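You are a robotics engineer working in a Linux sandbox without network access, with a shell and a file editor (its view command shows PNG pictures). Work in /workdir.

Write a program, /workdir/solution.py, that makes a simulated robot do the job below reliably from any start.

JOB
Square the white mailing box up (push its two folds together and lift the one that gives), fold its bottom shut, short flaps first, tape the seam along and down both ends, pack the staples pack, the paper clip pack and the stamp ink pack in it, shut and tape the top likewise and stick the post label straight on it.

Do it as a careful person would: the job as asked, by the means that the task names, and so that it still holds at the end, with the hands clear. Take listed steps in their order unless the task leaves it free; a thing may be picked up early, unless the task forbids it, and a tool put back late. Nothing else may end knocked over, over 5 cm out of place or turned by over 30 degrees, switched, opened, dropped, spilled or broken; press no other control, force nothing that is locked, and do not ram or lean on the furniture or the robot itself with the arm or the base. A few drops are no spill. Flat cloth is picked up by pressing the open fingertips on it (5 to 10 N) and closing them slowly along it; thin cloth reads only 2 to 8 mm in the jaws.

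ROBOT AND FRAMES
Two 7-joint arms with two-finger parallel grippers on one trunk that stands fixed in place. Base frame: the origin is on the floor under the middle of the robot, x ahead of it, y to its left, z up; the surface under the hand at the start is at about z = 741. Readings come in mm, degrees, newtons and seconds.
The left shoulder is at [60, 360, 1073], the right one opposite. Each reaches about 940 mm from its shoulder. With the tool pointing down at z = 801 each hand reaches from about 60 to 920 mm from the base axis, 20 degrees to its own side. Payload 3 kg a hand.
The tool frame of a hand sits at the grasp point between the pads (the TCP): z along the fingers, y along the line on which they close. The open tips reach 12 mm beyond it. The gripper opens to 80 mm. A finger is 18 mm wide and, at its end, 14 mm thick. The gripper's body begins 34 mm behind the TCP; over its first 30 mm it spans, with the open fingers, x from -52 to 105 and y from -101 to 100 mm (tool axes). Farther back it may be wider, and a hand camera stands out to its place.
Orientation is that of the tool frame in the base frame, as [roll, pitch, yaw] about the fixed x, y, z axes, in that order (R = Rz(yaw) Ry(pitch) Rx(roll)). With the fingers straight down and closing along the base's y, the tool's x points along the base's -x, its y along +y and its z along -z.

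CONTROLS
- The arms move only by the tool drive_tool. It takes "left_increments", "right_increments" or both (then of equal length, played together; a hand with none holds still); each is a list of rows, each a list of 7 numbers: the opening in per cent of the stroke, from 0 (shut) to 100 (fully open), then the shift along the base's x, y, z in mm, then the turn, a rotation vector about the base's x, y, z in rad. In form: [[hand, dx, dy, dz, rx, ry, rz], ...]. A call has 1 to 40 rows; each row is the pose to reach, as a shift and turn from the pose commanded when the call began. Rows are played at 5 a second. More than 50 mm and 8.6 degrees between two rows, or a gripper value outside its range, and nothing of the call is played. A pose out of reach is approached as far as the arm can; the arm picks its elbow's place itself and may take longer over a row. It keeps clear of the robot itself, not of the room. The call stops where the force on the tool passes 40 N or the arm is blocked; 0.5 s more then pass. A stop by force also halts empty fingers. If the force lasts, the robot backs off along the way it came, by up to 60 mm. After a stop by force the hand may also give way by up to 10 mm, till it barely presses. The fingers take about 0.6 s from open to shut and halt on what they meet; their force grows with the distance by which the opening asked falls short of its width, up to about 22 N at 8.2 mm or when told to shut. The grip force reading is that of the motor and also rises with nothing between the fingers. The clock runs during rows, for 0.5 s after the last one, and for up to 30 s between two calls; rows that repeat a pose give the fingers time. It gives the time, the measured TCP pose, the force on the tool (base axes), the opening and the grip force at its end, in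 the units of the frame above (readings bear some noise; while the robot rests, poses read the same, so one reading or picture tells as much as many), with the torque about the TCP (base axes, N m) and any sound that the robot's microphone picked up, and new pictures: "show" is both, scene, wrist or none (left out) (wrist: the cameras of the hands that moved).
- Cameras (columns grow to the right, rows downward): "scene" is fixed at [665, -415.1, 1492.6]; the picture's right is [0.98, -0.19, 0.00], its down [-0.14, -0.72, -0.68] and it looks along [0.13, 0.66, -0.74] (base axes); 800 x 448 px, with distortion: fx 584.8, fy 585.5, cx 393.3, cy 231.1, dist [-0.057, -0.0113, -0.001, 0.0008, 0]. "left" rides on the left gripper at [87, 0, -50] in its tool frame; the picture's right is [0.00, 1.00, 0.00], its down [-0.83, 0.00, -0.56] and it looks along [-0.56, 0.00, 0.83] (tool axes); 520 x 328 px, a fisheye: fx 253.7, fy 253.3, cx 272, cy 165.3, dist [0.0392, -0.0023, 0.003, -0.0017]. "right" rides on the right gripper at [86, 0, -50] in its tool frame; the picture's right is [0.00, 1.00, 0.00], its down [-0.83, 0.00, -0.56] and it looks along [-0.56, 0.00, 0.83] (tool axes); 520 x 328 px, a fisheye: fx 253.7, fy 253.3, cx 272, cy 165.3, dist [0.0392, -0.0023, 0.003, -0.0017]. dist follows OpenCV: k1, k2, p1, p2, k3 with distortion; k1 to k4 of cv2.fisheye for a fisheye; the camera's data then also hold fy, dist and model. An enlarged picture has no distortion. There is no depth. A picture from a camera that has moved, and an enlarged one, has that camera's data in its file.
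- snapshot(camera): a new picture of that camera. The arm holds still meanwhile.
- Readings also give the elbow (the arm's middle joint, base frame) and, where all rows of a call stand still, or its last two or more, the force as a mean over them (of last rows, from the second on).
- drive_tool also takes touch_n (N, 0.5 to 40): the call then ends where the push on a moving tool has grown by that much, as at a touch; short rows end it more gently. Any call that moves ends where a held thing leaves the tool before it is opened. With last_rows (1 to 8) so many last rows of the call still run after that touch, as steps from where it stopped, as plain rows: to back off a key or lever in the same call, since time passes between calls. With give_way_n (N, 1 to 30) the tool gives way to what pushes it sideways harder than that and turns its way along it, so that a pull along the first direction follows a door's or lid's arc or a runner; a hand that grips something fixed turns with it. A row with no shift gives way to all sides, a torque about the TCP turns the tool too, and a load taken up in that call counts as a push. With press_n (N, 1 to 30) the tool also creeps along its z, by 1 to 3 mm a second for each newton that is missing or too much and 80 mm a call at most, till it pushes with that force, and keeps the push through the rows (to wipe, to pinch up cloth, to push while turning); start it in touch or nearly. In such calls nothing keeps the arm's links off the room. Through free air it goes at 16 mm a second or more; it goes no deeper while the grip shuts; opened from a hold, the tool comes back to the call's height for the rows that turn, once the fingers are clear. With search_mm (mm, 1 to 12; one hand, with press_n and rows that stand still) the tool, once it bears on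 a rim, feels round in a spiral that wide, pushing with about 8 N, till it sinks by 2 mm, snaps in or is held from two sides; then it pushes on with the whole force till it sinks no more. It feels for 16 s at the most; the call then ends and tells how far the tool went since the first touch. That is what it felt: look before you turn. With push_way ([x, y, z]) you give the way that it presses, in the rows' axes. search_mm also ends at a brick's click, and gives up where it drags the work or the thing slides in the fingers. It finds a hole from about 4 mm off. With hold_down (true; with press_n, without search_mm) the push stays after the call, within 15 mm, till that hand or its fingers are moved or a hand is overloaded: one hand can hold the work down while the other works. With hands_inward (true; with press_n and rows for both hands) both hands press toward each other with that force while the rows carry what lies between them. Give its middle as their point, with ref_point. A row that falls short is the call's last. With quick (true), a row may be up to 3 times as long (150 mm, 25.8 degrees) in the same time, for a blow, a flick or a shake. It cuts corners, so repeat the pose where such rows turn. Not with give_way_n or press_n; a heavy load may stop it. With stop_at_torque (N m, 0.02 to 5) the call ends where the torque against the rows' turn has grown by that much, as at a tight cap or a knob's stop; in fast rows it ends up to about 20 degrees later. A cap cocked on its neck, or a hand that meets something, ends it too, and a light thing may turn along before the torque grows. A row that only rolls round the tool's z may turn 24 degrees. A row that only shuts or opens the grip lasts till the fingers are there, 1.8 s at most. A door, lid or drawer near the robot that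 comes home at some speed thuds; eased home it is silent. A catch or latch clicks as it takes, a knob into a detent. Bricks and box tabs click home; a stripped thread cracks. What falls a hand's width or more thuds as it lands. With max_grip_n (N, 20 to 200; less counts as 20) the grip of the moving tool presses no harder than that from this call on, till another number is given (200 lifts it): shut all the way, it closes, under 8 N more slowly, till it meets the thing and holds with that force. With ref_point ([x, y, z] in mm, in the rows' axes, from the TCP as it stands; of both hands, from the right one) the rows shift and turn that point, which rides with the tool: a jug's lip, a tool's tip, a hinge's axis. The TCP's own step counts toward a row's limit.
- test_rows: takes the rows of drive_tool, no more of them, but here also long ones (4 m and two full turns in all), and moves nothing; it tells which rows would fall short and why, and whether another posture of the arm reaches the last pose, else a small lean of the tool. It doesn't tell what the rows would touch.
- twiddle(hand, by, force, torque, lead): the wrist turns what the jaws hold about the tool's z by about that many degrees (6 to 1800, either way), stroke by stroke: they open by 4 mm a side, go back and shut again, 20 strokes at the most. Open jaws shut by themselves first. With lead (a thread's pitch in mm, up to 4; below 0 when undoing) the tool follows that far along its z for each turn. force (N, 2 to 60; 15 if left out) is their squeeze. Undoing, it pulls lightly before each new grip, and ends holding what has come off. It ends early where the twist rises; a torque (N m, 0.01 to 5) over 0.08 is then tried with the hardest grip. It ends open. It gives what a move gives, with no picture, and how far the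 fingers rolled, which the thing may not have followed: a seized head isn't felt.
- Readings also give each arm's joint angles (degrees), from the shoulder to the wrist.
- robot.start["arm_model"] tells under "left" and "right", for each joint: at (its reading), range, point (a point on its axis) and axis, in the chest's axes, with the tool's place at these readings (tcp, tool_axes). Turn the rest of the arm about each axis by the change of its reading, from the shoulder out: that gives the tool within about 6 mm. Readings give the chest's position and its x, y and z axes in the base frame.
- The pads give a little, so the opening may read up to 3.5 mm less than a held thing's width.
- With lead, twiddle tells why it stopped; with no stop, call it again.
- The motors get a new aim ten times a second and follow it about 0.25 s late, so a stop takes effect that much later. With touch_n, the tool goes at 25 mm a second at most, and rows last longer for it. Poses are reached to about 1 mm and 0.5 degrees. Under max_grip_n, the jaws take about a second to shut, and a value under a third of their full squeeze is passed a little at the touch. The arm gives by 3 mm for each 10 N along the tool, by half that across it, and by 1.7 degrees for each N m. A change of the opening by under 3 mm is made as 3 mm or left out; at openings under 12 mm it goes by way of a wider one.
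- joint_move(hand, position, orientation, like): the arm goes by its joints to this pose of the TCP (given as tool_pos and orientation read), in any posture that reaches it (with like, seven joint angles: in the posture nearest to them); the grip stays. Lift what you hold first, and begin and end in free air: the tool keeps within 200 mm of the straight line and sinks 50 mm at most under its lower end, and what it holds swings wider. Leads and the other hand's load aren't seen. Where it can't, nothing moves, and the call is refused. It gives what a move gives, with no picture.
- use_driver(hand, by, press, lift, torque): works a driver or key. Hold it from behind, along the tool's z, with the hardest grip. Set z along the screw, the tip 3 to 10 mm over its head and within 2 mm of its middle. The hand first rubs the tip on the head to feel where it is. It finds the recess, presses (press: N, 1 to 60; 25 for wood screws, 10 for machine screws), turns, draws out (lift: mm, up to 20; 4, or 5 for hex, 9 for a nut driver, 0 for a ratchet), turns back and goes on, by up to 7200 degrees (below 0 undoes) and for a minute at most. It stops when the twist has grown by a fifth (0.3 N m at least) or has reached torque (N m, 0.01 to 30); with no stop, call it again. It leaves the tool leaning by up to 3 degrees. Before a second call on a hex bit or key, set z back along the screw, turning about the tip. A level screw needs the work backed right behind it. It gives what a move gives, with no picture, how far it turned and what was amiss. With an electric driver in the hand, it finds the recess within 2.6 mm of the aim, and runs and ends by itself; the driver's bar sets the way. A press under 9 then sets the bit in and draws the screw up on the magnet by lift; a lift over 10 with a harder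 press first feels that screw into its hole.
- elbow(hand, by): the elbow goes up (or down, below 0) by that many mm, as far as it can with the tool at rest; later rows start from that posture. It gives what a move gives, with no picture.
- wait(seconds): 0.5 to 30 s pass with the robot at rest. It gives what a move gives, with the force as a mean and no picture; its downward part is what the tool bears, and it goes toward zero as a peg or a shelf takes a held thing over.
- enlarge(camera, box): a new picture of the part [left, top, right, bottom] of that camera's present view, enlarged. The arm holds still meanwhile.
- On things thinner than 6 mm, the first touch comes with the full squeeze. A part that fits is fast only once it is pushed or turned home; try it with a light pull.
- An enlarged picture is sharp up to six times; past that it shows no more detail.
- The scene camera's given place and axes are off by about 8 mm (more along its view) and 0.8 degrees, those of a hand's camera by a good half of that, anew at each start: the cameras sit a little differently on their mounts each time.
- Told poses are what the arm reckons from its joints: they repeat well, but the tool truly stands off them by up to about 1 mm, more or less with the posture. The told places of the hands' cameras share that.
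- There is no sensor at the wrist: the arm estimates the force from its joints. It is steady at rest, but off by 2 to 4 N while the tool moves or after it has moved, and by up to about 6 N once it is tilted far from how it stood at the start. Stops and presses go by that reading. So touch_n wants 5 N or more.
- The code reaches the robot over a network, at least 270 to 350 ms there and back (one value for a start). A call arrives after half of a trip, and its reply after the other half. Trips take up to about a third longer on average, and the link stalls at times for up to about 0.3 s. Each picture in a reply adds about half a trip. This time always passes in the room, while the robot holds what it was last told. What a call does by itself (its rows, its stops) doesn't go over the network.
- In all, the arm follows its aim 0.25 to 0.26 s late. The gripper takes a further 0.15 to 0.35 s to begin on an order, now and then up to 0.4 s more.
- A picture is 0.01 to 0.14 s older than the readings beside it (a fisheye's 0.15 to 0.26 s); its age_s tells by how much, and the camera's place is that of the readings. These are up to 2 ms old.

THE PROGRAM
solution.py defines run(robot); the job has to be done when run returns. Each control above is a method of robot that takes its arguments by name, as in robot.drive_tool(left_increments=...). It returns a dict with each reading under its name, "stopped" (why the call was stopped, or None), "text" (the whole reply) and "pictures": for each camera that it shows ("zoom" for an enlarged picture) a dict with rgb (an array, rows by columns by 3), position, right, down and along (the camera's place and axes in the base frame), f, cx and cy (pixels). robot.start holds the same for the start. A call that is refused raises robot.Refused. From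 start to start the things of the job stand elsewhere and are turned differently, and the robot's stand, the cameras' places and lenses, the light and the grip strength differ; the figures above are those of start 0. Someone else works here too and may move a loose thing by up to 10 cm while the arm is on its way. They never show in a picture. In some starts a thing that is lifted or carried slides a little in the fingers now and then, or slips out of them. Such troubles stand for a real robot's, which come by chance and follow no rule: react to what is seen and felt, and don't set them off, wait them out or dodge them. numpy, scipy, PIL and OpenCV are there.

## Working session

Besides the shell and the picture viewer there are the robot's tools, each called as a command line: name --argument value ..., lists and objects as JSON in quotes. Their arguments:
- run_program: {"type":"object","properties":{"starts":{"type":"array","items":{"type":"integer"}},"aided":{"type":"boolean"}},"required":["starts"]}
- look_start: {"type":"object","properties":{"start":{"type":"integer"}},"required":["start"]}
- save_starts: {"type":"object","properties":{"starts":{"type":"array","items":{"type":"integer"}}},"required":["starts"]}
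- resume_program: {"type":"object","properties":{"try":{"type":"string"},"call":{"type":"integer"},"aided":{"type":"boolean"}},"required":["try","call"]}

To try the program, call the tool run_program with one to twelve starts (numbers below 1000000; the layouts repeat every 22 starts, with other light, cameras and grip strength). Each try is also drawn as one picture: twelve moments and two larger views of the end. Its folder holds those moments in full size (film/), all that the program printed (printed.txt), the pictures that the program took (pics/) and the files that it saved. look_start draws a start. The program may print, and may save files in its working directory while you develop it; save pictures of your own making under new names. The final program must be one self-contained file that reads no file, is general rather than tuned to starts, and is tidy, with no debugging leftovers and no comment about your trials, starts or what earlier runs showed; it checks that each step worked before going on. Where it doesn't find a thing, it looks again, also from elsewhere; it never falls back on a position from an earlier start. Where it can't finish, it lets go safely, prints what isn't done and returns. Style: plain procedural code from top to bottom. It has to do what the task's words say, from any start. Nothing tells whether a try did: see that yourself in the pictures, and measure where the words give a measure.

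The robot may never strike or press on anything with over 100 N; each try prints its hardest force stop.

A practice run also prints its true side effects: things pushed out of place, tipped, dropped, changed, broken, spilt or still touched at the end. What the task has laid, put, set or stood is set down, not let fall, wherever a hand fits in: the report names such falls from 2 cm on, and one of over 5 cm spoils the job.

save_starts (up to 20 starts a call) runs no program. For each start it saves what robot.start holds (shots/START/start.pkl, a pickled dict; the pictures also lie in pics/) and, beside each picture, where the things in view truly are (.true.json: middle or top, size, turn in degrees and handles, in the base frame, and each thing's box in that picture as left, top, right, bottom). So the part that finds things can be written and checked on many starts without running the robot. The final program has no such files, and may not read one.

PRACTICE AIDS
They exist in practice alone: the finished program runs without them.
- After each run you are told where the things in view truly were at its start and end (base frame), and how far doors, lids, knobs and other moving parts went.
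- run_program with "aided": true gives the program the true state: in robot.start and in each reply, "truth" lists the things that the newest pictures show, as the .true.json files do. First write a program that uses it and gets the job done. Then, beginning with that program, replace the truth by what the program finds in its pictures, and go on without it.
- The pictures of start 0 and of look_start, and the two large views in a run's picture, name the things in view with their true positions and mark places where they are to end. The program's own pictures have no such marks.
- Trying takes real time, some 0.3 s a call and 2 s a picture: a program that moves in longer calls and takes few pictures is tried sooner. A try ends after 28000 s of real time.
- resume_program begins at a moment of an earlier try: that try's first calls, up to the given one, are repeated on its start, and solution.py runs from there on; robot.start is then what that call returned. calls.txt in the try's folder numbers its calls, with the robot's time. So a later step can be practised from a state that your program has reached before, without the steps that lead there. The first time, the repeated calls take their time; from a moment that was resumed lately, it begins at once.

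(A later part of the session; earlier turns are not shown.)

```bash
cd /workdir && cat p/6find.py p/dev.py; cat o2.py
```

```text
def drum(x, y, radius, low, high, colour, count=6):
    side = radius * np.tan(np.pi / 2 / count)
    return [(block(frame((x, y, 0), rot(Z, 180 * i / count)), (-radius, -side, low), (radius, side, high)), colour) for i in range(count)]


def looks(name):
    """A thing's parts and their colours, in its own frame."""
    if name == "tape gun":
        handle = block(np.eye(4), (-291, 23, -13.5), (-163, 43, 13.5))
        ribbon = block(frame((-10.7, -5.4, 0), rot(Z, 117)), (0, -0.4, -24), (96, 0.4, 24))
        return ([(handle, "red"), (ribbon, "tape")] + drum(-103.6, 59.6, 53.2, -23, 23, "tape")
                + drum(-103.6, 59.6, 36.6, 23, 24, "red") + drum(0, 0, 12, -25, 25, "tape", 4))
    colours = {"box": ["card"] * 12 + ["tape"], "label feeder": ["dark", "paper"], "label": ["paper"], "leaflet": ["card"],
               "board": ["board"], "staples pack": ["blue"], "paper clip pack": ["yellow"], "stamp ink pack": ["red"]}
    return list(zip(shape(name), colours[name]))


def moved(F, x):
    return F @ frame((x[0], x[1], 0), rot(Z, x[2]))


def around(F, xs, ys, turns):
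    places = np.array([F @ frame(R=rot(Z, turn)) for turn in turns])[:, None].repeat(len(xs) * len(ys), 1)
    places[:, :, :3, 3] = at(F, [(x, y, 0) for x in xs for y in ys])
    return places.reshape(-1, 4, 4)


def all_over(name):
    """Places for a thing all over the table."""
    height, step, turns = {"tape gun": (29, 20, range(-138, -40, 8)), "label feeder": (75, 20, range(-48, 49, 8)),
                           "box": (0, 25, range(-48, 49, 8) if S["form"]["stance"] == "lying" else range(-90, 90, 10)),
                           "leaflet": (0, 20, range(-18, 19, 6)), "board": (0, 20, range(-18, 19, 6))}.get(name, (8, 15, range(0, 180, 20)))
    if name == "tape gun" and name in S["at"]:
        step, turns = 25, range(0, 360, 12)
    return around(shifted(S["at"]["table"], height * Z), range(0, 520, step), range(-1200, 0, step), turns)


def flaps_free(form):
    return form["stance"] in ("standing", "upright") and not form["taped"]


def settle(name, F, pics, form):
    """Fit a thing that stands about there; gives how well it fits, its place and the box's form."""
    others = solids("table", "room", "board", "label", name, *["wings"] * (name == "box")) + carried()
    own = [b for b, colour in looks(name)]
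    start, spread = [0, 0, 0], [12, 12, 6]
    if name == "box":
        start += [form["shear"]] + form["upper"]
        spread += [0.01 if form["shear"] < 5 else 5 if form["stance"] == "lying" else 3] + [8 if flaps_free(form) else 0.01] * 4
    if name in PACKS:
        F = shifted(F, (S["at"]["table"][2, 3] - F[2, 3]) * Z)
        F = shifted(F, 8 * Z * (distance(F[:3, 3], S["solids"].get("board", [])) < 2))

    def form_of(x):
        return dict(form, shear=x[3], upper=list(x[4:])) if name == "box" else form

    def model(x):
        return [(moved(F, x) @ T, half) for T, half in (shape(name, form_of(x)) if name == "box" else own)], S["mount"]

    x, match = fit(model, start, spread, pics, others, spacing=6 if name in ("box", "leaflet") else 3.5)
    return match, moved(F, x), form_of(x)


def flap_angles(F, form, pics):
    """Try each upper flap at all its angles and keep the one that the pictures show."""
    upper = list(form["upper"])
    for side in (0, 2, 1, 3):
        angles, worth = np.r_[upper[side], np.arange(-100, 111, 7)], []
        for angle in angles:
            blocks = [(F @ T, half) for T, half in shape("box", dict(form, upper=upper[:side] + [angle] + upper[side + 1:]))]
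            flap = [blocks.pop(3 * side + 1)]
            worth.append(np.sum(matches(outline(flap, 8), flap, pics, blocks, 2.5) - 0.45) + 5 * (not worth))
        upper[side] = angles[np.argmax(worth)]
    return upper


def search(name, pics, places=None):
    """The best fit of a thing in the pictures, near its last place or at one of the places given."""
    fits, form = [], S["form"]
    if places is None:
        steps, turns = range(-120, 121, 15), range(-88, 89, 16) if name in PACKS else range(-40, 41, 8)
        fits, places = [settle(name, S["at"][name], pics, form)], around(S["at"][name], steps, steps, turns)
    favour = [0.05] * len(fits) + [0] * 4
    fits += [settle(name, F, pics, form) for F in likely_places(looks(name), places, pics, 4)]
    match, F, form = fits[np.argmax(np.add(favour, [match for match, F, form in fits]))]
    if name == "box" and flaps_free(form):
        upper = flap_angles(F, form, pics)
        if upper != form["upper"]:
            return settle(name, F, pics, dict(form, upper=upper))
    return match, F, form


def locate(name, pics, places=None, enough=ENOUGH):
    """Take note of where the pictures show a thing, if they do."""
    match, F, form = search(name, pics, places)
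    seen(name, pics, match, F, form, "locate" if places is None else "all")  # DEV
    if match > enough:
        S["form"] = form
        put(name, F)
    return match > enough


def still_there(name, hands):
    """Whether a thing is where it was; the place of a small one is made more exact."""
    pics = pictures([*hands] + ["scene"] * (name == "box"))
    match, F, form = search(name, pics)
    seen(name, pics, match, F, form, "check")  # DEV
    there = match > 0.8 * ENOUGH and np.all(np.less(gap(F, S["at"][name]), (8, 4) if name == "box" else (12, 8)))
    if there and name != "box":
        put(name, F)
    return there


def seen_hold(hand, camera):
    """The hand's hold on its load as a camera shows it: the load may have slid and turned between the pads."""
    name, hold = S["held"][hand]

    def slid(x):
        return hold @ frame((x[0], 0, x[1]), rot(Y, x[2]))

    def model(x):
        return [(measured(hand) @ inv(slid(x)) @ T, half) for (T, half), colour in looks(name)], S["mount"]

    pics = pictures([camera])
    x, match = fit(model, [0, 0, 0], [4, 3, 5], pics, [], (40, 24, 12, 4, 2.5, 2), 2.5)
    held(hand, pics, x, match)  # DEV
    return slid(x) if match > 0.8 * ENOUGH else hold


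def guess_white(pic):
    """The tones of white card in a camera, judged from the table's wood."""
    tones = pic["tones"][::2, ::2].reshape(-1, 3)
    tones = tones[tones[:, 0] > np.percentile(tones[:, 0], 98) - 0.7]
    wood = tones[tones[:, 2] > np.percentile(tones[:, 2], 85)]
    return np.median(wood, 0) - (-0.3, 0.055, 0.185)


def find_table(pics, height):
    """The table's front left corner, where the wood ends at the floor and at the wall."""
    def rim(off, z):
        return [(off, y, z) for y in range(-1160, -20, 60)] + [(x, y, 0) for x in range(20, 380, 45) for y in (-off, off - 1200)]

    F = frame((525, 570, height))
    for xs, ys, turns, off in ((np.arange(-250, 251, 20),) * 2 + (np.arange(-27, 28, 2), 25), (np.arange(-32, 33, 4),) * 2 + (np.arange(-3, 3.1, 0.3), 6)):
        places = around(F, xs, ys, turns)
        worth = np.zeros(len(places))
        for pic in pics:
            maps = cv2.blur(cv2.merge([colour_map(pic, "wood"), open_view(pic)]), (7, 7))
            on, beside = (sample(maps, project(pic, at_each(places, P))) for P in (rim(off, 0), rim(-off, -27)))
            worth += np.sum((on - beside)[..., 0] * (on * beside)[..., 1], 1)
        F = places[np.argmax(worth)]
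    log("table", F[:3, 3], heading(F[:, 0]), worth.max())  # DEV
    if worth.max() > 10:
        put("table", F)
        put("room", F)
    return worth.max() > 10


def calibrate(pics, doubt):
    """Fit the cameras' mounts, and their white, to the flat box, whose height is in doubt by that much."""
    F, blocks = S["at"]["box"], shape("box")

    def place(x):
        return F @ frame(x[:3], rot(Z, x[3]))

    def model(x):
        return [(place(x) @ T, half) for T, half in blocks], dict(zip((*HANDS, "scene"), x[4:].reshape(3, 6)))

    spread = [30, 30, doubt, 10] + ([4.5] * 3 + [0.3] * 3) * 2 + [8, 8, 15, 0.6, 0.6, 0.6]
    x, match = fit(model, np.zeros(22), spread, pics, [], (10, 10, 10, 8, 5, 3, 2, 2))
    put("box", place(x))
    each = [matches(outline(blocks, 6), S["solids"]["box"], [pic], []) for pic in pics]
    log("calibrate", x[:4], "%.2f" % match, [(len(m), round(m.mean(), 2)) for m in each if len(m)], x[4:])  # DEV
    if min([match] + [found.mean() for found in each if len(found) > 100]) < ENOUGH:
        return False
    P = at(place(x), [(a, b, 10) for a in range(-100, 101, 20) for b in range(-240, 100, 20)])
    for camera in S["mount"]:
        tones = np.vstack([sample(pic["tones"], project(pic, P)[None])[0][in_view(pic, P, [])] for pic in pics if pic["name"] == camera])
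        if len(tones) > 20:
            S["white"][camera] = np.median(tones, 0)
    for pic in pics:
        pic["maps"].clear()
    return True


# ---- DEV ----
import pickle, base64, zlib, traceback, time
np.set_printoptions(precision=1, suppress=True, linewidth=200)
D = {"calls": 0, "T": {}, "n": 0, "t0": time.time()}
def log(*a, loud=False):
    if D.get("dry"): print(*a)
    with open("log.txt", "a") as f: print(D["calls"], "!!" * bool(loud), *a, file=f)
def extra(reply):
    return " | ".join(l for l in reply["text"].split("\n") if not l.startswith(("clock", "left_", "right_", "chest")) and "joints allow" not in l and "so far" not in l)
def st(tag="", hands=HANDS):
    r = S["last"]
    log(tag, " ".join("%s %s F%s w%.1f" % (h[0].upper(), np.array(r[h + "_tool_pos"]), force(h), width(h)) for h in hands), extra(r)[:200])
def gs(B):
    G = inv(B) @ measured("right") @ inv(S["held"]["right"][1]); C = inv(B) @ S["aim"]["right"] @ inv(S["held"]["right"][1])
    log(" gun cmd", C[:3, 3], "is", G[:3, 3], "F", force("right") @ B[:3, :3], "FL", force("left") @ B[:3, :3], "w", width("right"), "M %.2f" % (np.array(S["last"]["right_ft_torque"]) @ B[:3, 1]), "t %.2f" % np.degrees(rotvec(C[:3, :3].T @ G[:3, :3])[2]), extra(S["last"])[:50])
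def truth():
    return D["T"]
def take_truth(r):
    for t in r.get("truth") or []:
        D["T"][t["name"].replace("white mailing ", "")] = dict(t, call=D["calls"])
        if t["name"] == "staples pack": D.setdefault("zt", t["foot_top_z"][0] - 8)
def fresh():
    return {k: t for k, t in D["T"].items() if t["call"] >= D.get("moved", 0)}
def angles():
    return " ".join("%s=%.0f" % ("".join(w[:2] if w in ("back", "bottom") else w[0] for w in k.split()[1:]), t["now"]) for k, t in sorted(fresh().items(), key=lambda k: k[0].split()[2:] + k[0].split()) if "now" in t and abs(t["now"]) > 2.5)
class Logged:
    def __init__(s, robot): s.robot = robot
    def __getattr__(s, k):
        f = getattr(s.robot, k)
        if k in ("start", "Refused"): return f
        def call(**a):
            D["calls"] += 1
            if k not in ("snapshot", "enlarge"): D["moved"] = D["calls"]
            r = f(**a); take_truth(r)
            x = extra(r)
            if k in ("drive_tool", "joint_move") and (r["stopped"] and "touch_n" not in a or "heard" in x and x.replace("rip", "").replace("snap", "").replace("heard:", "").strip(" ,|")): log("  !", D["calls"], k, x[:160], loud=True)
            return r
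        return call
_begin = begin
def begin(robot):
    _begin(Logged(robot)); take_truth(robot.start)
    if RESUME:
        s, d = pickle.loads(zlib.decompress(base64.b64decode(RESUME))); S.update(s); D.update(d, t0=time.time())
def dev_skip(i, words):
    if i < D.get("step", 0) or i > LAST: return True
    D["step"] = i
    log("==", i, words, "call", D["calls"], "clock %.0f real %.0f cpu %.0f" % (S["last"]["clock"], time.time() - D["t0"], time.process_time()))
    pickle.dump(({k: v for k, v in S.items() if k not in ("robot", "last")}, D), open("state%d.pkl" % i, "wb"))
def dev_fail():
    log("".join(traceback.format_exc().splitlines(True)[1:])[-1200:]); st("at call %d" % D["calls"]); print("  call", D["calls"]); record("fail", None, pictures(["left", "right", "scene"])); log(angles())
def dev_end():
    print("end: step", D["step"], "calls", D["calls"], "clock %.0f real %.0f" % (S["last"]["clock"], time.time() - D["t0"]))
    if LAST < 99: D["step"] += 1; pickle.dump(({k: v for k, v in S.items() if k not in ("robot", "last")}, D), open("state%d.pkl" % D["step"], "wb"))
    return LAST < 99
def off(A, B):
    e = inv(A) @ B; return np.r_[e[:3, 3], (heading(e[:3, 0]) + 90) % 180 - 90]
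def seen(name, pics, match, F, form, kind):
    G = true_pose(name) if "zt" in D else None
    fl = lambda f: np.r_[f["shear"], f["upper"]]
    e = off(G, F) if G is not None else None
    log(" ", kind, name, "rec", D["n"] + 1, "%.2f" % match, "moved", off(S["at"][name], F)[[0, 1, 3]] if name in S["at"] else None, "err", e,
        *((fl(form).round(), (fl(form) - fl(true_form())).round() if "zt" in D else "") if name == "box" else ()),
        loud=D["step"] > 0 and (match < .45 or kind != "check" and e is not None and np.abs(e[[0, 1, 3]]).max() > 4))
    record(kind, name, pics if D["step"] else [], fit=(match, F, form))
def held(hand, pics, x, match):
    log("  held", S["held"][hand][0], "rec", D["n"] + 1, "%.2f" % match, x); record("held", None, pics, x=x)
def surveyed(pics):
    log("surveyed z err", S["at"]["table"][2, 3] - D.get("zt", np.nan)); record("calib", "box", pics, all=dict(D["T"]))
def true_pose(name):
    T = fresh(); zt = D["zt"]
    if name == "box":
        if "box" not in T and S["form"]["stance"] == "lying" and "box back wall" in T:
            b = T["box back wall"]; ax = -np.array(b["axis"]); F = frame([*b["centre"][:2], zt], rot(Z, heading(ax)))
            return F @ frame(150 * cos(180 - b["now"]) * Y)
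        if "box" not in T: return None
        b = T["box"]; c = np.array(b["centre"]); stance = S["form"]["stance"]
        if stance == "lying": return frame([*c[:2], zt], rot(Z, b["yaw"] + 90))
        n = rot(Z, b["yaw"]) @ Y if stance != "on end" else S["at"]["box"][:3, 1]
        if stance == "on end":
            ax = [np.array(t["axis"]) for k, t in T.items() if k.endswith("wall") and "axis" in t]
            if ax: n = np.cross(Z, ax[0])
        ref = np.array(T["box back wall"]["centre"]) if "box back wall" in T else S["at"]["box"][:3, 3]
        n = unit(n) * np.sign(n @ (ref - c))
        m = (c + T["box back wall"]["centre"]) / 2 if "box back wall" in T else c + 77 * n
        F = frame([*m[:2], zt], rot(Z, heading(n) + 90))
        return F @ frame(R=rot(Z, 180 * (F[:3, 0] @ S["at"]["box"][:3, 0] < 0)))
    key = {"tape gun": "red tape gun", "label feeder": "post label", "label": "post label", "board": "order board"}.get(name, name)
    if key not in T: return None
    t = T[key]; c = t["centre"]
    if name == "tape gun": return frame([*c[:2], zt + 29], rot(Z, t["yaw"])) @ frame((141.5, -50.5, 0))
    if name == "label": return frame(c, rot(Z, t["yaw"] + 90))
    if name == "label feeder": return frame([*c[:2], zt + 75], rot(Z, t["yaw"] + 90)) @ frame((-50, 0, 0))
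    if name == "board": return frame([*c[:2], zt], rot(Z, t["yaw"] + 90))
    return frame([*c[:2], t["foot_top_z"][0] + 0.3], rot(Z, t["yaw"] + 90 * (name == "paper clip pack")))
def true_form():
    T = fresh(); form = dict(S["form"], upper=list(S["form"]["upper"]))
    if form["stance"] == "lying":
        for k, s in (("box left wall", 1), ("box right wall", 1), ("box back wall", -1)):
            if k in T: form["shear"] = 90 + s * (T[k]["now"] - 90)
    elif form["stance"] != "on end":
        F = true_pose("box")
        for k, t in T.items():
            if k.endswith("bottom flap" if form["stance"] == "standing" else "top flap") and F is not None:
                form["upper"][int(round(heading(at(inv(F), t["pivot"])) / 90) + 1) % 4] = t["now"]
    return form
def record(kind, name, pics, **more):
    D["n"] += 1
    if D.get("dry"): return
    P = [dict(p, rgb=cv2.imencode(".png", p["rgb"])[1]) for p in pics]
    P = [{k: v for k, v in p.items() if not (isinstance(v, np.ndarray) and v.size > 1e4 and k != "rgb") and k != "maps"} for p in P]
    pickle.dump(dict(kind=kind, name=name, pics=P, S={k: v for k, v in S.items() if k not in ("robot", "last")}, last={k: v for k, v in S["last"].items() if k not in ("pictures", "truth")},
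                     T=fresh(), pose=true_pose(name) if name and "zt" in D else None, form=true_form() if "form" in S and "zt" in D else None, step=D.get("step"), call=D["calls"], zt=D.get("zt"), **more), open("rec%03d.pkl" % D["n"], "wb"))
def sync():
    S["aim"] = {h: measured(h) for h in HANDS}; S["grip"] = {h: width(h) for h in HANDS}
import os; os.environ['OMP_NUM_THREADS']='1'; os.environ['OPENBLAS_NUM_THREADS']='1'
import json,glob,pickle,sys,time
for f in sorted(glob.glob("/workdir/p/[0-9]*.py")): exec(compile(open(f).read().split("STEPS = [")[0],f,"exec"))
np.set_printoptions(precision=1, suppress=True, linewidth=200)
_o=open('/workdir/off.py').read(); exec(_o[_o.index('def load'):_o.index("exec(open('/workdir/src/kin")])
_dv=open('/workdir/src/dev.py').read(); exec(_dv[_dv.index('ROOMS='):_dv.index('def solid')])
_d=start(9); S.update(model=_d['arm_model'],chest=_d['chest position'],solids={},held={},grip={'left':60,'right':60},last=dict(_d))
def devroom(i):
    Rm=S["room"]=np.array(ROOMS[i])
    S["solids"]={"table":[block(Rm,[530,-640,-40],[1300,555,0])],"wall":[block(Rm,[-900,540,-800],[1500,900,1500])]}
    return Rm
def rec(r,n=None):
    f=r if n is None else sorted(glob.glob('/workdir/runs/%03d_start%s/rec*.pkl'%tuple(map(int,r.split('_')))))[n-1 if n>0 else n]
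    d=pickle.load(open(f,'rb')); S.update(d['S']); S['last']=d['last']
    if 'held' not in d['S']:
        S['held']={}
        if 'form' in S: S['form']['taped']=S['form']['upper'][0]>85
        for k in ('at','solids'):
            if 'label' in S[k]: S[k]['label feeder']=S[k].pop('label')
        if d['name']=='label': d['name']='label feeder'
    for p in d['pics']: p['rgb']=cv2.imdecode(p['rgb'],1)
    return d
def sheet(ims,cols=3,W=520,H=328,name='a'):
    o=[]
    for m in ims:
        if m.ndim==2: m=np.dstack([m]*3)
        s=min(W/m.shape[1],H/m.shape[0]); m=cv2.resize(m.astype(np.uint8),None,fx=s,fy=s,interpolation=cv2.INTER_AREA if s<1 else cv2.INTER_CUBIC); c=np.zeros((H,W,3),np.uint8); c[:m.shape[0],:m.shape[1]]=m[:H,:W]; o.append(c)
    while len(o)%cols: o.append(o[0]*0)
    show(np.vstack([np.hstack(o[i:i+cols]) for i in range(0,len(o),cols)]),name)
def upr(p,m=None):
    m=p['rgb'] if m is None else m
    return m[::-1,::-1] if p['down'][2]>0.1 else m
def dev(d):
    S.setdefault('mount',{c:np.zeros(6) for c in ('left','right','scene')}); out=[]
    for p in d['pics']:
        for k in ('position','right','down','along'): p[k]=np.array(p[k],float)
        p.setdefault('model','plain'); q=develop(p,p['name'])
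        if d['kind']=='calib' and p['name']!='scene' and 'arms' not in p:
            M=inv(frame((87,0,-50),np.column_stack([Y,(-.83,0,-.56),(-.56,0,.83)]))); b=hand_balls(80)[-4:]; q['arms']=np.c_[at(q['told']@M,b[:,:3]),b[:,3]+3]
        if 'arms' in p: q['arms']=p['arms']
        out.append(q)
    return out
def overlay(p,blocks,others=[],s=2,sp=4,crop=True,hidden=False):
    m=cv2.resize(p['rgb'],None,fx=s,fy=s,interpolation=cv2.INTER_CUBIC); P,Dn=marked(outline(blocks,sp),blocks); v=in_view(p,P,blocks+others)
    if v.any():
        uv,ac,ch=edge_profiles(p,P[v],Dn[v],3); off,cl=peaks(ch); g=(cl*np.exp(-(off/1.5)**2)).max(1); uv=((uv+.5)*s-.5).round().astype(int)
        for (x,y),k in zip(uv,g): m[y:y+1+(s>1),x:x+1+(s>1)]=(0,255,0) if k>.4 else (255,0,255)
        if crop: lo=np.maximum(uv.min(0)-25,0); hi=uv.max(0)+25; m=m[lo[1]:hi[1],lo[0]:hi[0]]
    return upr(p,m).copy()
_dv=open('/workdir/p/dev.py').read(); exec(_dv[_dv.index('def true_pose'):_dv.index('def record')]); D={}
def fresh(): return D['T']
def tp(d,name=None):
    D.update(T=d.get('all') or d['T'],zt=d['zt']); return true_pose(name or d['name'])
def recs(runs,sel=lambda d:True):
    M=pickle.load(open('/workdir/mounts.pkl','rb'))
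    for r in runs:
        for f in sorted(glob.glob('/workdir/runs/%03d_start%s/rec*.pkl'%(int(r.split('_')[0]),(r.split('_')+['*'])[1]))):
            d=pickle.load(open(f,'rb'))
            if not sel(d): continue
            d=rec(f); k=f.split('start')[1].split('/')[0]; d['id']="%d_%s %s"%(int(f.split('/')[-2][:3]),k,int(f[-7:-4]))
            if 'mount' not in d['S']: S['mount'],S['white']=M[k]
            yield d,dev(d)

def seen(*a,**k): pass
def held(*a,**k): D['held']=a
def log(*a,**k): print(*a)
```

```bash
cd /workdir && cat gl.py; for s in 17 16; do echo "--- $s"; cat runs/065_start$s/printed.txt | head -12; grep -n '!!' runs/065_start$s/log.txt | cut -c1-220 | head -12; done; python3 gl.py 65_17
```

```text
import sys,re,glob
last=0
# compact gun log: measured x/z, Fx/Fz per stage
for r in sys.argv[1:]:
  k=r.split('_')
  for f in sorted(glob.glob('/workdir/runs/%03d_start%s/log.txt'%(int(k[0]),k[1] if k[1:] else '*'))):
    out=''
    for l in open(f):
        n=lambda s:[float(x) for x in s.split()]
        if 'held tape gun' in l: out=f.split('start')[1][:-8]+' '+l[l.index('['):-1]
        if 'gun cmd' in l:
            c,i,F,FL=map(n,re.findall(r'\[(.*?)\]',l)); snd=''.join(w[0].upper() for w in ('rip','snap') if w in l)
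            top=178 if abs(c[2]-133)<.6 else 104 if abs(c[2]-59)<.6 else top
            if c[2]<top-1 and (snd or c[2]!=last or c[0]>0): out+=' | %.0f>%.1f z%.0f F%.1f%s'%(c[0],i[0],i[2]-top,F[0],snd)
            last=c[2]
        if ' tape [' in l: print(out,l[l.index('['):-1])
--- 17
Could not tape the bottom: stopped in row 8 (right hand): the force on the tool passed its limit at 52 N (the readings are from after the stop); the commanded pose is now the measured one.
  call 317
Could not tape the bottom: the right arm cannot reach its work.
  call 326
Could not tape the bottom: the right arm cannot reach its work.
  call 332
Could not tape the bottom: the right arm cannot reach its work.
  call 337
Not done: tape the bottom; turn it over; spread the top's long flaps; turn it for packing; pack the staples pack; pack the paper clip pack; pack the stamp ink pack; fold the top's short flaps; turn it back for taping; fold the top's long flaps; tape the top; stick the label on; press the label down
end: step 8 calls 340 clock 675 real 690
63:136 !!   check box rec 19 0.44 moved [ 7.9 -1.9 -0.5] err [ 6.9 -1.8  1.3 -0.9] [89.  0. -0. -0. -0.] [-1.  0.  0.  0.  0.]
71:161 !!   check box rec 21 0.44 moved [ 7.2 -0.8 -0. ] err [ 6.2 -1.   1.3 -0.3] [88.  0. -0. -0. -0.] [-1. -0.  0.  0.  0.]
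141:317 !!   ! 317 drive_tool stopped in row 8 (right hand): the force on the tool passed its limit at 52 N (the readings are from after the stop); the commanded pose is now the measured one
164:326 !! travel right [ 14.2  83.5 -63.9   6.  160.2  95.5  93.3] room -73
185:332 !! travel right [-18.5  68.9  74.7  61.9  24.   65.2  83.1] room -59
206:337 !! travel right [-1.5 78.8 78.7 28.  15.8 78.1 89.4] room -63
--- 16
Could not tape the bottom: the tape does not lie all along the seam.
  call 291
Could not tape the bottom: the right arm cannot reach its work.
  call 311
Could not tape the bottom: the right arm cannot reach its work.
  call 316
Could not tape the bottom: the right arm cannot reach its work.
  call 321
Not done: tape the bottom; turn it over; spread the top's long flaps; turn it for packing; pack the staples pack; pack the paper clip pack; pack the stamp ink pack; fold the top's short flaps; turn it back for taping; fold the top's long flaps; tape the top; stick the label on; press the label down
end: step 8 calls 324 clock 652 real 674
135:291 !! tape [1.  1.  0.2]
152:311 !! travel right [ 8.9 79.2 81.8 35.3  9.  48.8 90.6] room -13
173:316 !! travel right [ 9.1 79.2 81.6 35.3  9.2 48.6 90.5] room -12
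194:321 !! travel right [ 9.  79.2 81.7 35.4  9.1 48.6 90.5] room -13
```

```bash
cd /workdir && sed -n 95,165p runs/065_start17/log.txt | grep -v '^  *File\|^    ' | cut -c1-210; python3 tile.py -r 65_17 film
```

```text
216  travel right [-118.9   66.   123.8  147.5  -49.5   86.    34.5] room 27
218  travel left [ 93.5  39.5 -67.2  95.2  38.2  71.7  90.4] room 29
218  route left free 35 ends 35
224    check box rec 27 0.50 moved [-1.4 -0.1  0. ] err [-1.4 -0.4  1.3  0.3] [90. -1. 99. -0. 88.] [-0. -2.  6. -0. -6.]
230  travel left [ 68.4  -0.4 -43.1 110.3   2.4  67.  -40.3] room 33
232  travel right [-64.8  48.8 107.5 113.8 -45.6  82.7  -5.1] room 50
237    locate box rec 28 0.74 moved [-2.9  0.6  0.2] err [ 0.  -0.5  1.3 -0.5] [92.  1. 95.  0. 93.] [ 1.  1.  2. -0. -1.]
237  == 7 fold the bottom's long flaps call 237 clock 467 real 443 cpu 53
238  travel left [ 30.3  15.4 -19.7 122.8  86.2  61.3  49.1] room 35
238  route left free 48 ends 48
243  travel right [-57.8  56.8  73.  111.8  11.7  48.6  79.5] room 36
249    check box rec 29 0.65 moved [ 0.7 -1.5  0.1] err [ 0.7 -2.   1.3 -0.5] [91.  2. 95. -0. 95.] [-0.  1.  2. -0.  1.]
254  travel right [-68.9  41.1 106.9 115.4 -38.9  77.4  -9.3] room 57
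258  travel left [ 22.9  -0.7   2.4 111.1   2.8  66.6 -40.4] room 33
263    locate box rec 30 0.68 moved [ 0.2  0.3 -0.2] err [-0.2 -0.1  1.3  0.3] [91. 54. 93. 54. 92.] [-0.  1.  0.  1. -2.]
263  == 8 tape the bottom call 263 clock 542 real 510 cpu 56
263  travel right [-110.6   40.5   96.6  135.9  -47.9   60.4   32.3] room 38
266    locate tape gun rec 31 0.78 moved [-1.  -0.8 -0.6] err [-1.6  0.2  1.3  0. ]
267  travel right [-20.3  16.9   8.4 129.3  -4.4  34.   81.3] room 35
267  route right free 51 ends 61
273    check tape gun rec 32 0.77 moved [ 0.4 -0.1 -0.1] err [-1.1  0.1  1.3 -0.1]
276  travel right [-12.   56.5  48.6  56.9  54.1  70.   75.2] room 15
276  route right free 25 ends 25
281  travel left [ 34.6   0.8   1.1 106.1 -13.9  52.5  34.5] room 41
284    held tape gun rec 33 0.56 [-1.1 -0.7  1.1]
285  travel left [ 54.9  18.9 -18.1 104.1  -1.7  50.9  46.4] room 35
289    check box rec 34 0.46 moved [ 4.5 -0.9  0.1] err [ 4.3 -1.   1.3  0.4] [89. 55. 95. 54. 96.] [-2.  2.  2.  0.  3.]
291  travel right [-10.3  55.3  44.3  56.8  58.9  71.8  73.7] room 15
295   gun cmd [120.   0. 133.] is [125.6  -1.  133.2] F [ 9.6 -0.4 -6.6] FL [-2.   0.7 22.2] w 21.9 M -0.71 t 1.41 heard: rip
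296   gun cmd [119.   0. 172.] is [123.3  -0.9 172.5] F [ 8.   1.2 -6.1] FL [-2.1  0.8 22.5] w 22.2 M -0.53 t 1.28 heard: rip
297   gun cmd [120.   0. 183.] is [120.9  -0.1 183.8] F [ 5.1 -0.9 -3.7] FL [-1.4  0.5 21.8] w 21.9 M -0.25 t 0.32 
298   gun cmd [117.5  -0.  189. ] is [116.7   0.6 188.9] F [ 4.8 -0.3 -5.9] FL [-1.4  0.5 22. ] w 21.9 M 0.04 t -0.08 
299   gun cmd [106.    0.  190.5] is [104.4   0.1 191.9] F [5.9 1.3 0.1] FL [-1.5  0.4 21.9] w 21.9 M 0.14 t -0.21 heard: rip
300   gun cmd [ 93.  -0. 185.] is [ 92.    0.1 191.8] F [6.6 1.2 9.1] FL [-0.7 -0.  21.4] w 21.9 M 0.21 t -0.12 heard: rip
301   gun cmd [ 45.  -0. 185.] is [ 43.1   0.5 191.5] F [7.7 1.1 9.8] FL [-0.5 -0.1 21.1] w 21.9 M 0.38 t -0.47 heard: rip
306   gun cmd [-40.   0. 185.] is [-39.2   1.1 191.6] F [ 5.1 -0.1 16.4] FL [-1.6 -1.7 17.6] w 21.9 M 0.10 t 0.18 heard: rip, rip, rip
307   gun cmd [-103.     0.   185.5] is [-100.4    1.1  191.6] F [ 7.6 -0.8 16. ] FL [-2.8 -1.3 18. ] w 21.9 M -0.05 t 0.61 heard: rip, rip
308   gun cmd [-113.   -0.  186.] is [-109.4   -0.1  191.7] F [ 6.1  1.9 13.3] FL [-2.6 -1.7 18. ] w 21.9 M -0.37 t 0.98 
309   gun cmd [-116.5    0.   186.3] is [-120.6   -0.6  185.3] F [ 1.4  1.9 -2.8] FL [-3.5 -0.7 19.1] w 21.9 M 0.52 t -1.01 
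310   gun cmd [-120.1    0.   185.1] is [-121.6    0.   184.3] F [ 4.4  0.5 -4.7] FL [-3.2 -0.8 18.8] w 21.9 M 0.16 t -0.41 
311   gun cmd [-122.3   -0.   181.7] is [-123.2   -0.   182.6] F [ 3.  -0.7 -3.3] FL [-2.  -0.9 18.3] w 21.9 M 0.16 t -0.11 
312   gun cmd [-123.   -0.  178.] is [-123.1   -1.1  181.9] F [ 1.5  1.9 -0.1] FL [-2.2 -0.7 18.6] w 21.9 M -0.28 t 1.00 
313   gun cmd [-122.   -0.  170.] is [-122.5    0.2  176.9] F [-3.9 -0.6  3.7] FL [ 0.3 -0.8 17.4] w 22.5 M -0.76 t 1.90 
314   gun cmd [-121.   -0.  137.] is [-120.8   -1.9  149. ] F [-12.9  -1.8   8.2] FL [ 8.6 -0.1 15.1] w 26.1 M -1.72 t 3.70 
315   gun cmd [-118.    0.  137.] is [-119.6   -1.7  147.7] F [-12.5  -0.2   6.8] FL [ 7.3 -0.  15.7] w 26.1 M -1.47 t 3.10 
316   gun cmd [-120.    0.  137.] is [-117.    -1.6  149.6] F [-15.7  -6.1  16.2] FL [ 8.5  0.5 14. ] w 26.7 M -2.05 t 4.00 
317 !!   ! 317 drive_tool stopped in row 8 (right hand): the force on the tool passed its limit at 52 N (the readings are from after the stop); the commanded pose is now the measured one
317    File "solution.py", line 1721, in carry_out
<run_path>.Trouble: stopped in row 8 (right hand): the force on the tool passed its limit at 52 N (the readings are from after the stop); the commanded pose is now the measured one

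317  at call 317 L [631.2  45.6 937.1] F[ 1.6 -2.7  3. ] w79.8 R [ 408.1  -60.4 1028.2] F[-0.6  0.5  1.1] w26.4 stopped in row 8 (right hand): the force on the tool passed its limit at 52 N (the readings are fr
320  babof=90 fbof=90 lbof=92 rbof=94 baw=91 lw=89 rw=89
322  travel left [ 22.9  -0.7   2.4 111.1   2.8  66.5 -40.4] room 33
326    locate box rec 36 0.66 moved [36.5 14.9 10.9] err [-0.1 -0.7  1.3  0.2] [91. 78. 93. 26. 91.] [ -0. -12.   0. -65.  -3.]
326 !! travel right [ 14.2  83.5 -63.9   6.  160.2  95.5  93.3] room -73
326    File "solution.py", line 1721, in carry_out
/workdir/runs/065_start17 12
```

```bash
cd /workdir && cat p/2kin.py
```

```text
def chain(hand, Q):
    """Tool poses, joint points and joint axes for rows of joint angles (degrees)."""
    m = S["model"][hand]
    Q = np.radians(np.atleast_2d(Q) - m["at"])
    R, t = np.tile(np.eye(3), (len(Q), 1, 1)), np.tile(np.array(S["chest"], float), (len(Q), 1))
    points, axes = [], []
    for p, a, angle in zip(np.array(m["point"], float), map(unit, m["axis"]), Q.T[:, :, None, None]):
        points.append(R @ p + t)
        axes.append(R @ a)
        K = np.cross(np.eye(3), a)
        R = R @ (np.eye(3) + np.sin(angle) * K + (1 - np.cos(angle)) * (K @ K))
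        t = points[-1] - R @ p
    T = np.tile(np.eye(4), (len(Q), 1, 1))
    T[:, :3, :3], T[:, :3, 3] = R, t
    return T @ tool(m["tcp"], m["tool_axes"][2], m["tool_axes"][0]), np.stack(points, 1), np.stack(axes, 1)


def solve(hand, goal, Q, rounds=4):
    """Joint angles for a tool pose, by least steps from each row of Q, and by how much they miss it."""
    low, high = np.array(S["model"][hand]["range"]).T
    Q = np.atleast_2d(Q).astype(float)
    for i in range(rounds + 1):
        T, points, axes = chain(hand, Q)
        miss = np.hstack([(goal[..., :3, 3] - T[:, :3, 3]) / 300, rotvec(goal[..., :3, :3] @ T[:, :3, :3].transpose(0, 2, 1))])
        size = np.linalg.norm(miss, axis=1)
        if i == rounds:
            return Q, size * 300
        Jt = np.concatenate([np.cross(axes, T[:, None, :3, 3] - points) / 300, axes], 2)
        step = Jt @ np.linalg.solve(Jt.transpose(0, 2, 1) @ Jt + 0.003 * np.eye(6), miss[..., None])
        Q = np.clip(Q + np.degrees(step[..., 0]) * np.minimum(1, 0.4 / (size + 1e-9))[:, None], low, high)


HAND_BALLS = np.array([(0, y, z, r) for y in (-80, -40, 0, 40, 80) for z, r in ((-56, 22), (-88, 27))]
                      + [(-38, 0, -62, 19), (93, 0, -65, 22), (55, 0, -85, 15), (0, 0, -135, 48), (0, 0, -195, 50),
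                         (0, 0, -250, 50)], float)
LOAD_BALLS = {"tape gun": [(0, 0, 0, 32), (-40, 15, 0, 38), (-106, 60, 0, 60), (-230, 33, 0, 20), (-280, 33, 0, 20)],
              "label": [(0, 0, 55, 45)], **{name: [(0, 0, 17, 42)] for name in PACKS}}


def hand_balls(opening):
    return np.vstack([HAND_BALLS, [(0, s * (opening / 2 + y), z, r) for s in (-1, 1) for y, z, r in ((7, 2, 10), (12, -22, 14))]])


def balls(hand, Q):
    """The arm, its hand and the hand's load as balls: their middles for each row of Q, and their radii."""
    T, points, axes = chain(hand, Q)
    name, hold = S["held"].get(hand, (None, None))
    own = np.vstack([hand_balls(S["grip"][hand])] + [(*at(inv(hold), middle), r) for *middle, r in LOAD_BALLS.get(name, [])])
    elbow, wrist, along = points[:, 3], points[:, 5], axes[:, 4]
    along = along * np.sign(np.sum(along * (wrist - elbow), 1, keepdims=True))
    lobe = -SIDE[hand] * axes[:, 5]
    arm = [elbow + 52 * axes[:, 3], elbow - 52 * axes[:, 3], points[:, 2], (points[:, 1] + points[:, 2]) / 2]
    arm += [wrist - back * along + out * lobe for back, out in ((300, 0), (220, 0), (165, 55), (85, 85), (0, 80), (0, 0))]
    middles = np.concatenate([np.stack(arm, 1), own[:, :3] @ T[:, :3, :3].transpose(0, 2, 1) + T[:, None, :3, 3]], 1)
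    return middles, np.r_[60, 60, 60, 60, 60, 60, 52, 46, 58, 58, own[:, 3]]


def block(T, low, high):
    """A cuboid, as the frame at its middle and its half sizes."""
    return T @ frame(np.add(low, high) / 2), np.subtract(high, low) / 2


def distance(P, blocks):
    """From each point to the nearest of the blocks; below zero inside one."""
    least = np.full(np.shape(P)[:-1], 1e3)
    for T, half in blocks:
        d = np.abs(at(inv(T), P)) - half
        least = np.minimum(least, np.linalg.norm(np.maximum(d, 0), axis=-1) + np.minimum(d.max(-1), 0))
    return least


def solids(*without):
    return [b for name, blocks in S["solids"].items() if name not in without for b in blocks]


def clearance(hand, Q, blocks):
    """For each row of Q, the least distance to the blocks and to the other arm."""
    other = HANDS[hand == "left"]
    (P, r), (P2, r2) = balls(hand, Q), balls(other, joints(other))
    apart = (cdist(P.reshape(-1, 3), P2[0]) - r2).min(1).reshape(len(P), -1) - 10
    return (np.minimum(distance(P, blocks), apart) - r).min(1)


def hand_clearance(way, opening, places, blocks):
    """For each place of a way, how near the hand comes to the blocks."""
    own = hand_balls(opening)
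    P = np.array([at(T, own[:, :3]) for T in way])
    return (distance(np.array([at(F, P) for F in places]), blocks) - own[:, 3]).min((1, 2))


def joints(hand):
    return np.array(S["last"][hand + "_joint angles"], float)


def postures(hand, way, places, blocks, count, local=()):
    """For each place of a way (and of local blocks), joint angles to begin with and the room that the arm keeps along it."""
    low, high = np.array(S["model"][hand]["range"]).T
    share = np.random.default_rng(0).uniform([.3, .55, .25, .4, .15, .25, .1], [.7, .85, .75, .75, .85, .7, .9], (count - 1, 7))
    Q = np.tile(np.vstack([joints(hand), low + (high - low) * share]), (len(places), 1))
    F = np.repeat(places, count, axis=0)
    first = Q = solve(hand, F @ way[0], Q, 30)[0]
    room = np.full(len(Q), 1e3)
    for T in pieces([way[:1] + way], 60, 12)[0]:
        Q, miss = solve(hand, F @ T, Q, 3)
        P, r = balls(hand, Q)
        P = P[:, :10]
        apart = np.minimum(distance(P, blocks), distance((P - F[:, None, :3, 3]) @ F[:, :3, :3], local)) - r[:10]
        room = np.minimum.reduce([room, np.minimum(Q - low, high - Q).min(1), Q[:, 3] - 27, np.where(miss > 1, -miss, 1e3),
                                  apart.min(1) / 2.5])
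    return first.reshape(-1, count, 7), room.reshape(-1, count)


def posture(hand, way, keep_off=()):
    """The joint angles at the first pose from which the arm follows the way with most room, and that room."""
    (first,), (room,) = postures(hand, way, [np.eye(4)], [*solids("wings"), *keep_off], 80)
    worth = np.minimum(room, 15 + 0.3 * (np.minimum(room, 35) - 15)) + np.clip(clearance(hand, first, []), -10, 20) / 3
    shoulder, elbow, wrist = chain(hand, first)[1].transpose(1, 0, 2)[1:6:2]
    across = np.cross(Z, wrist - shoulder) * SIDE[hand]
    elbow_out = np.sum((elbow - shoulder) * across, 1) / np.linalg.norm(across, axis=1)
    best = np.argmax(worth + np.minimum(elbow_out, 0) / 20 - 0.02 * np.linalg.norm(first - joints(hand), axis=1))
    return first[best], room[best]


def route(hand, goal, seed=0):
    """Joint angles to pass on a clear way to the goal."""
    low, high = np.array(S["model"][hand]["range"]).T
    here = joints(hand)
    rng = np.random.default_rng(seed)
    t = np.linspace(0, 1, 14)[:, None]
    ends = clearance(hand, [here, goal], solids()).min()

    def worth(vias):
        stops = np.concatenate([np.tile(here, (len(vias), 1, 1)), vias, np.tile(goal, (len(vias), 1, 1))], 1)
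        Q = (stops[:, :-1, None] + t * np.diff(stops, axis=1)[:, :, None]).reshape(-1, 7)
        free = clearance(hand, Q, solids()).reshape(len(vias), -1)
        path = chain(hand, Q)[0][:, :3, 3].reshape(len(vias), -1, 3)
        length = np.linalg.norm(np.diff(stops, axis=1), axis=2).sum(1) + np.linalg.norm(np.diff(path, axis=1), axis=2).sum(1) / 2
        return -np.mean(np.maximum(50 - free, 0)**2, 1) - 30 * np.maximum(25 - free.min(1), 0) - 0.3 * length, free.min(1)

    def raised(q):
        T, out = chain(hand, q)[0][0], Y if hand == "left" else -Y
        steps = (0 * Z, 80 * Z, 180 * Z, 280 * Z, 150 * (Z - X), 100 * Z + 150 * out)
        return [solve(hand, shifted(T, d), q, 10)[0][0] for d in steps]

    vias = here + np.array([[1 / 3], [2 / 3]]) * (goal - here)
    if not seed and worth(vias[None])[1][0] > min(35, ends - 1):
        return [goal]
    tries = np.clip([vias] + [[a, b] for b in raised(goal) for a in raised(here)], low + 5, high - 5)
    for spread in (16, 8, 0):
        score, free = worth(tries)
        best = np.argmax(score + seed * rng.normal(0, 30, len(score)))
        vias = tries[best]
        tries = np.clip(vias + rng.normal(0, spread, (40, 2, 7)) * np.linspace(0, 1, 40)[:, None, None], low + 5, high - 5)
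    log("route", hand, "free %.0f ends %.0f" % (free[best], ends), loud=free[best] < 8)  # DEV
    check(free[best] >= min(10, ends - 2), "no clear way for the %s arm" % hand)
    return [*vias, goal]


def park(hand):
    """Bring a hand out of the way; the tape gun stays hanging, over its place."""
    if holds(hand, "tape gun"):
        return travel(hand, [S["at"]["tape gun"] @ raising_way()[-1] @ GUN_HOLD])
    table = S["at"]["table"]
    x, y, z = at(inv(table), rot(Z, heading(S["at"].get("box", frame(X))[:3, 3])) @ (470, 350 * SIDE[hand], 0))
    travel(hand, [tool(at(table, (x, min(y, -170), 320)), -Z, -X)])


def travel(hand, way, other_idle=False, keep_off=()):
    """Bring the hand through free air to the first pose of a way, in a posture that suits the rest of it."""
    goal, room = posture(hand, way, keep_off)
    if other_idle and clearance(hand, goal, [])[0] < 15:
        park(HANDS[hand == "left"])
        goal, room = posture(hand, way, keep_off)
    log("travel", hand, goal, "room %.0f" % room, loud=room < 8)  # DEV
    check(room >= -3 and clearance(hand, goal, [])[0] >= -12, "the %s arm cannot reach its work" % hand)
    for seed in range(4):
        try:
            for stop in route(hand, goal, seed):
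                here = joints(hand)
                far = np.max(np.abs(stop - here) / ([50] * 6 + [75 if hand in S["held"] else 150]))
                for q in np.linspace(here, stop, int(far) + 2)[1:] if far > 0.06 else []:
                    T = chain(hand, q)[0][0]
                    angles = Rotation.from_matrix(T[:3, :3]).as_euler("xyz", degrees=True)
                    reply = S["robot"].joint_move(hand=hand, position=T[:3, 3].tolist(), orientation=angles.tolist(), like=q.tolist())
                    S["aim"][hand] = T
                    check(not note(reply)["stopped"], reply["stopped"])
            return go(hand, way[0])
        except S["robot"].Refused as e:
            print("refused", e, q)  # DEV
    raise Trouble("no clear way for the %s arm" % hand)
```

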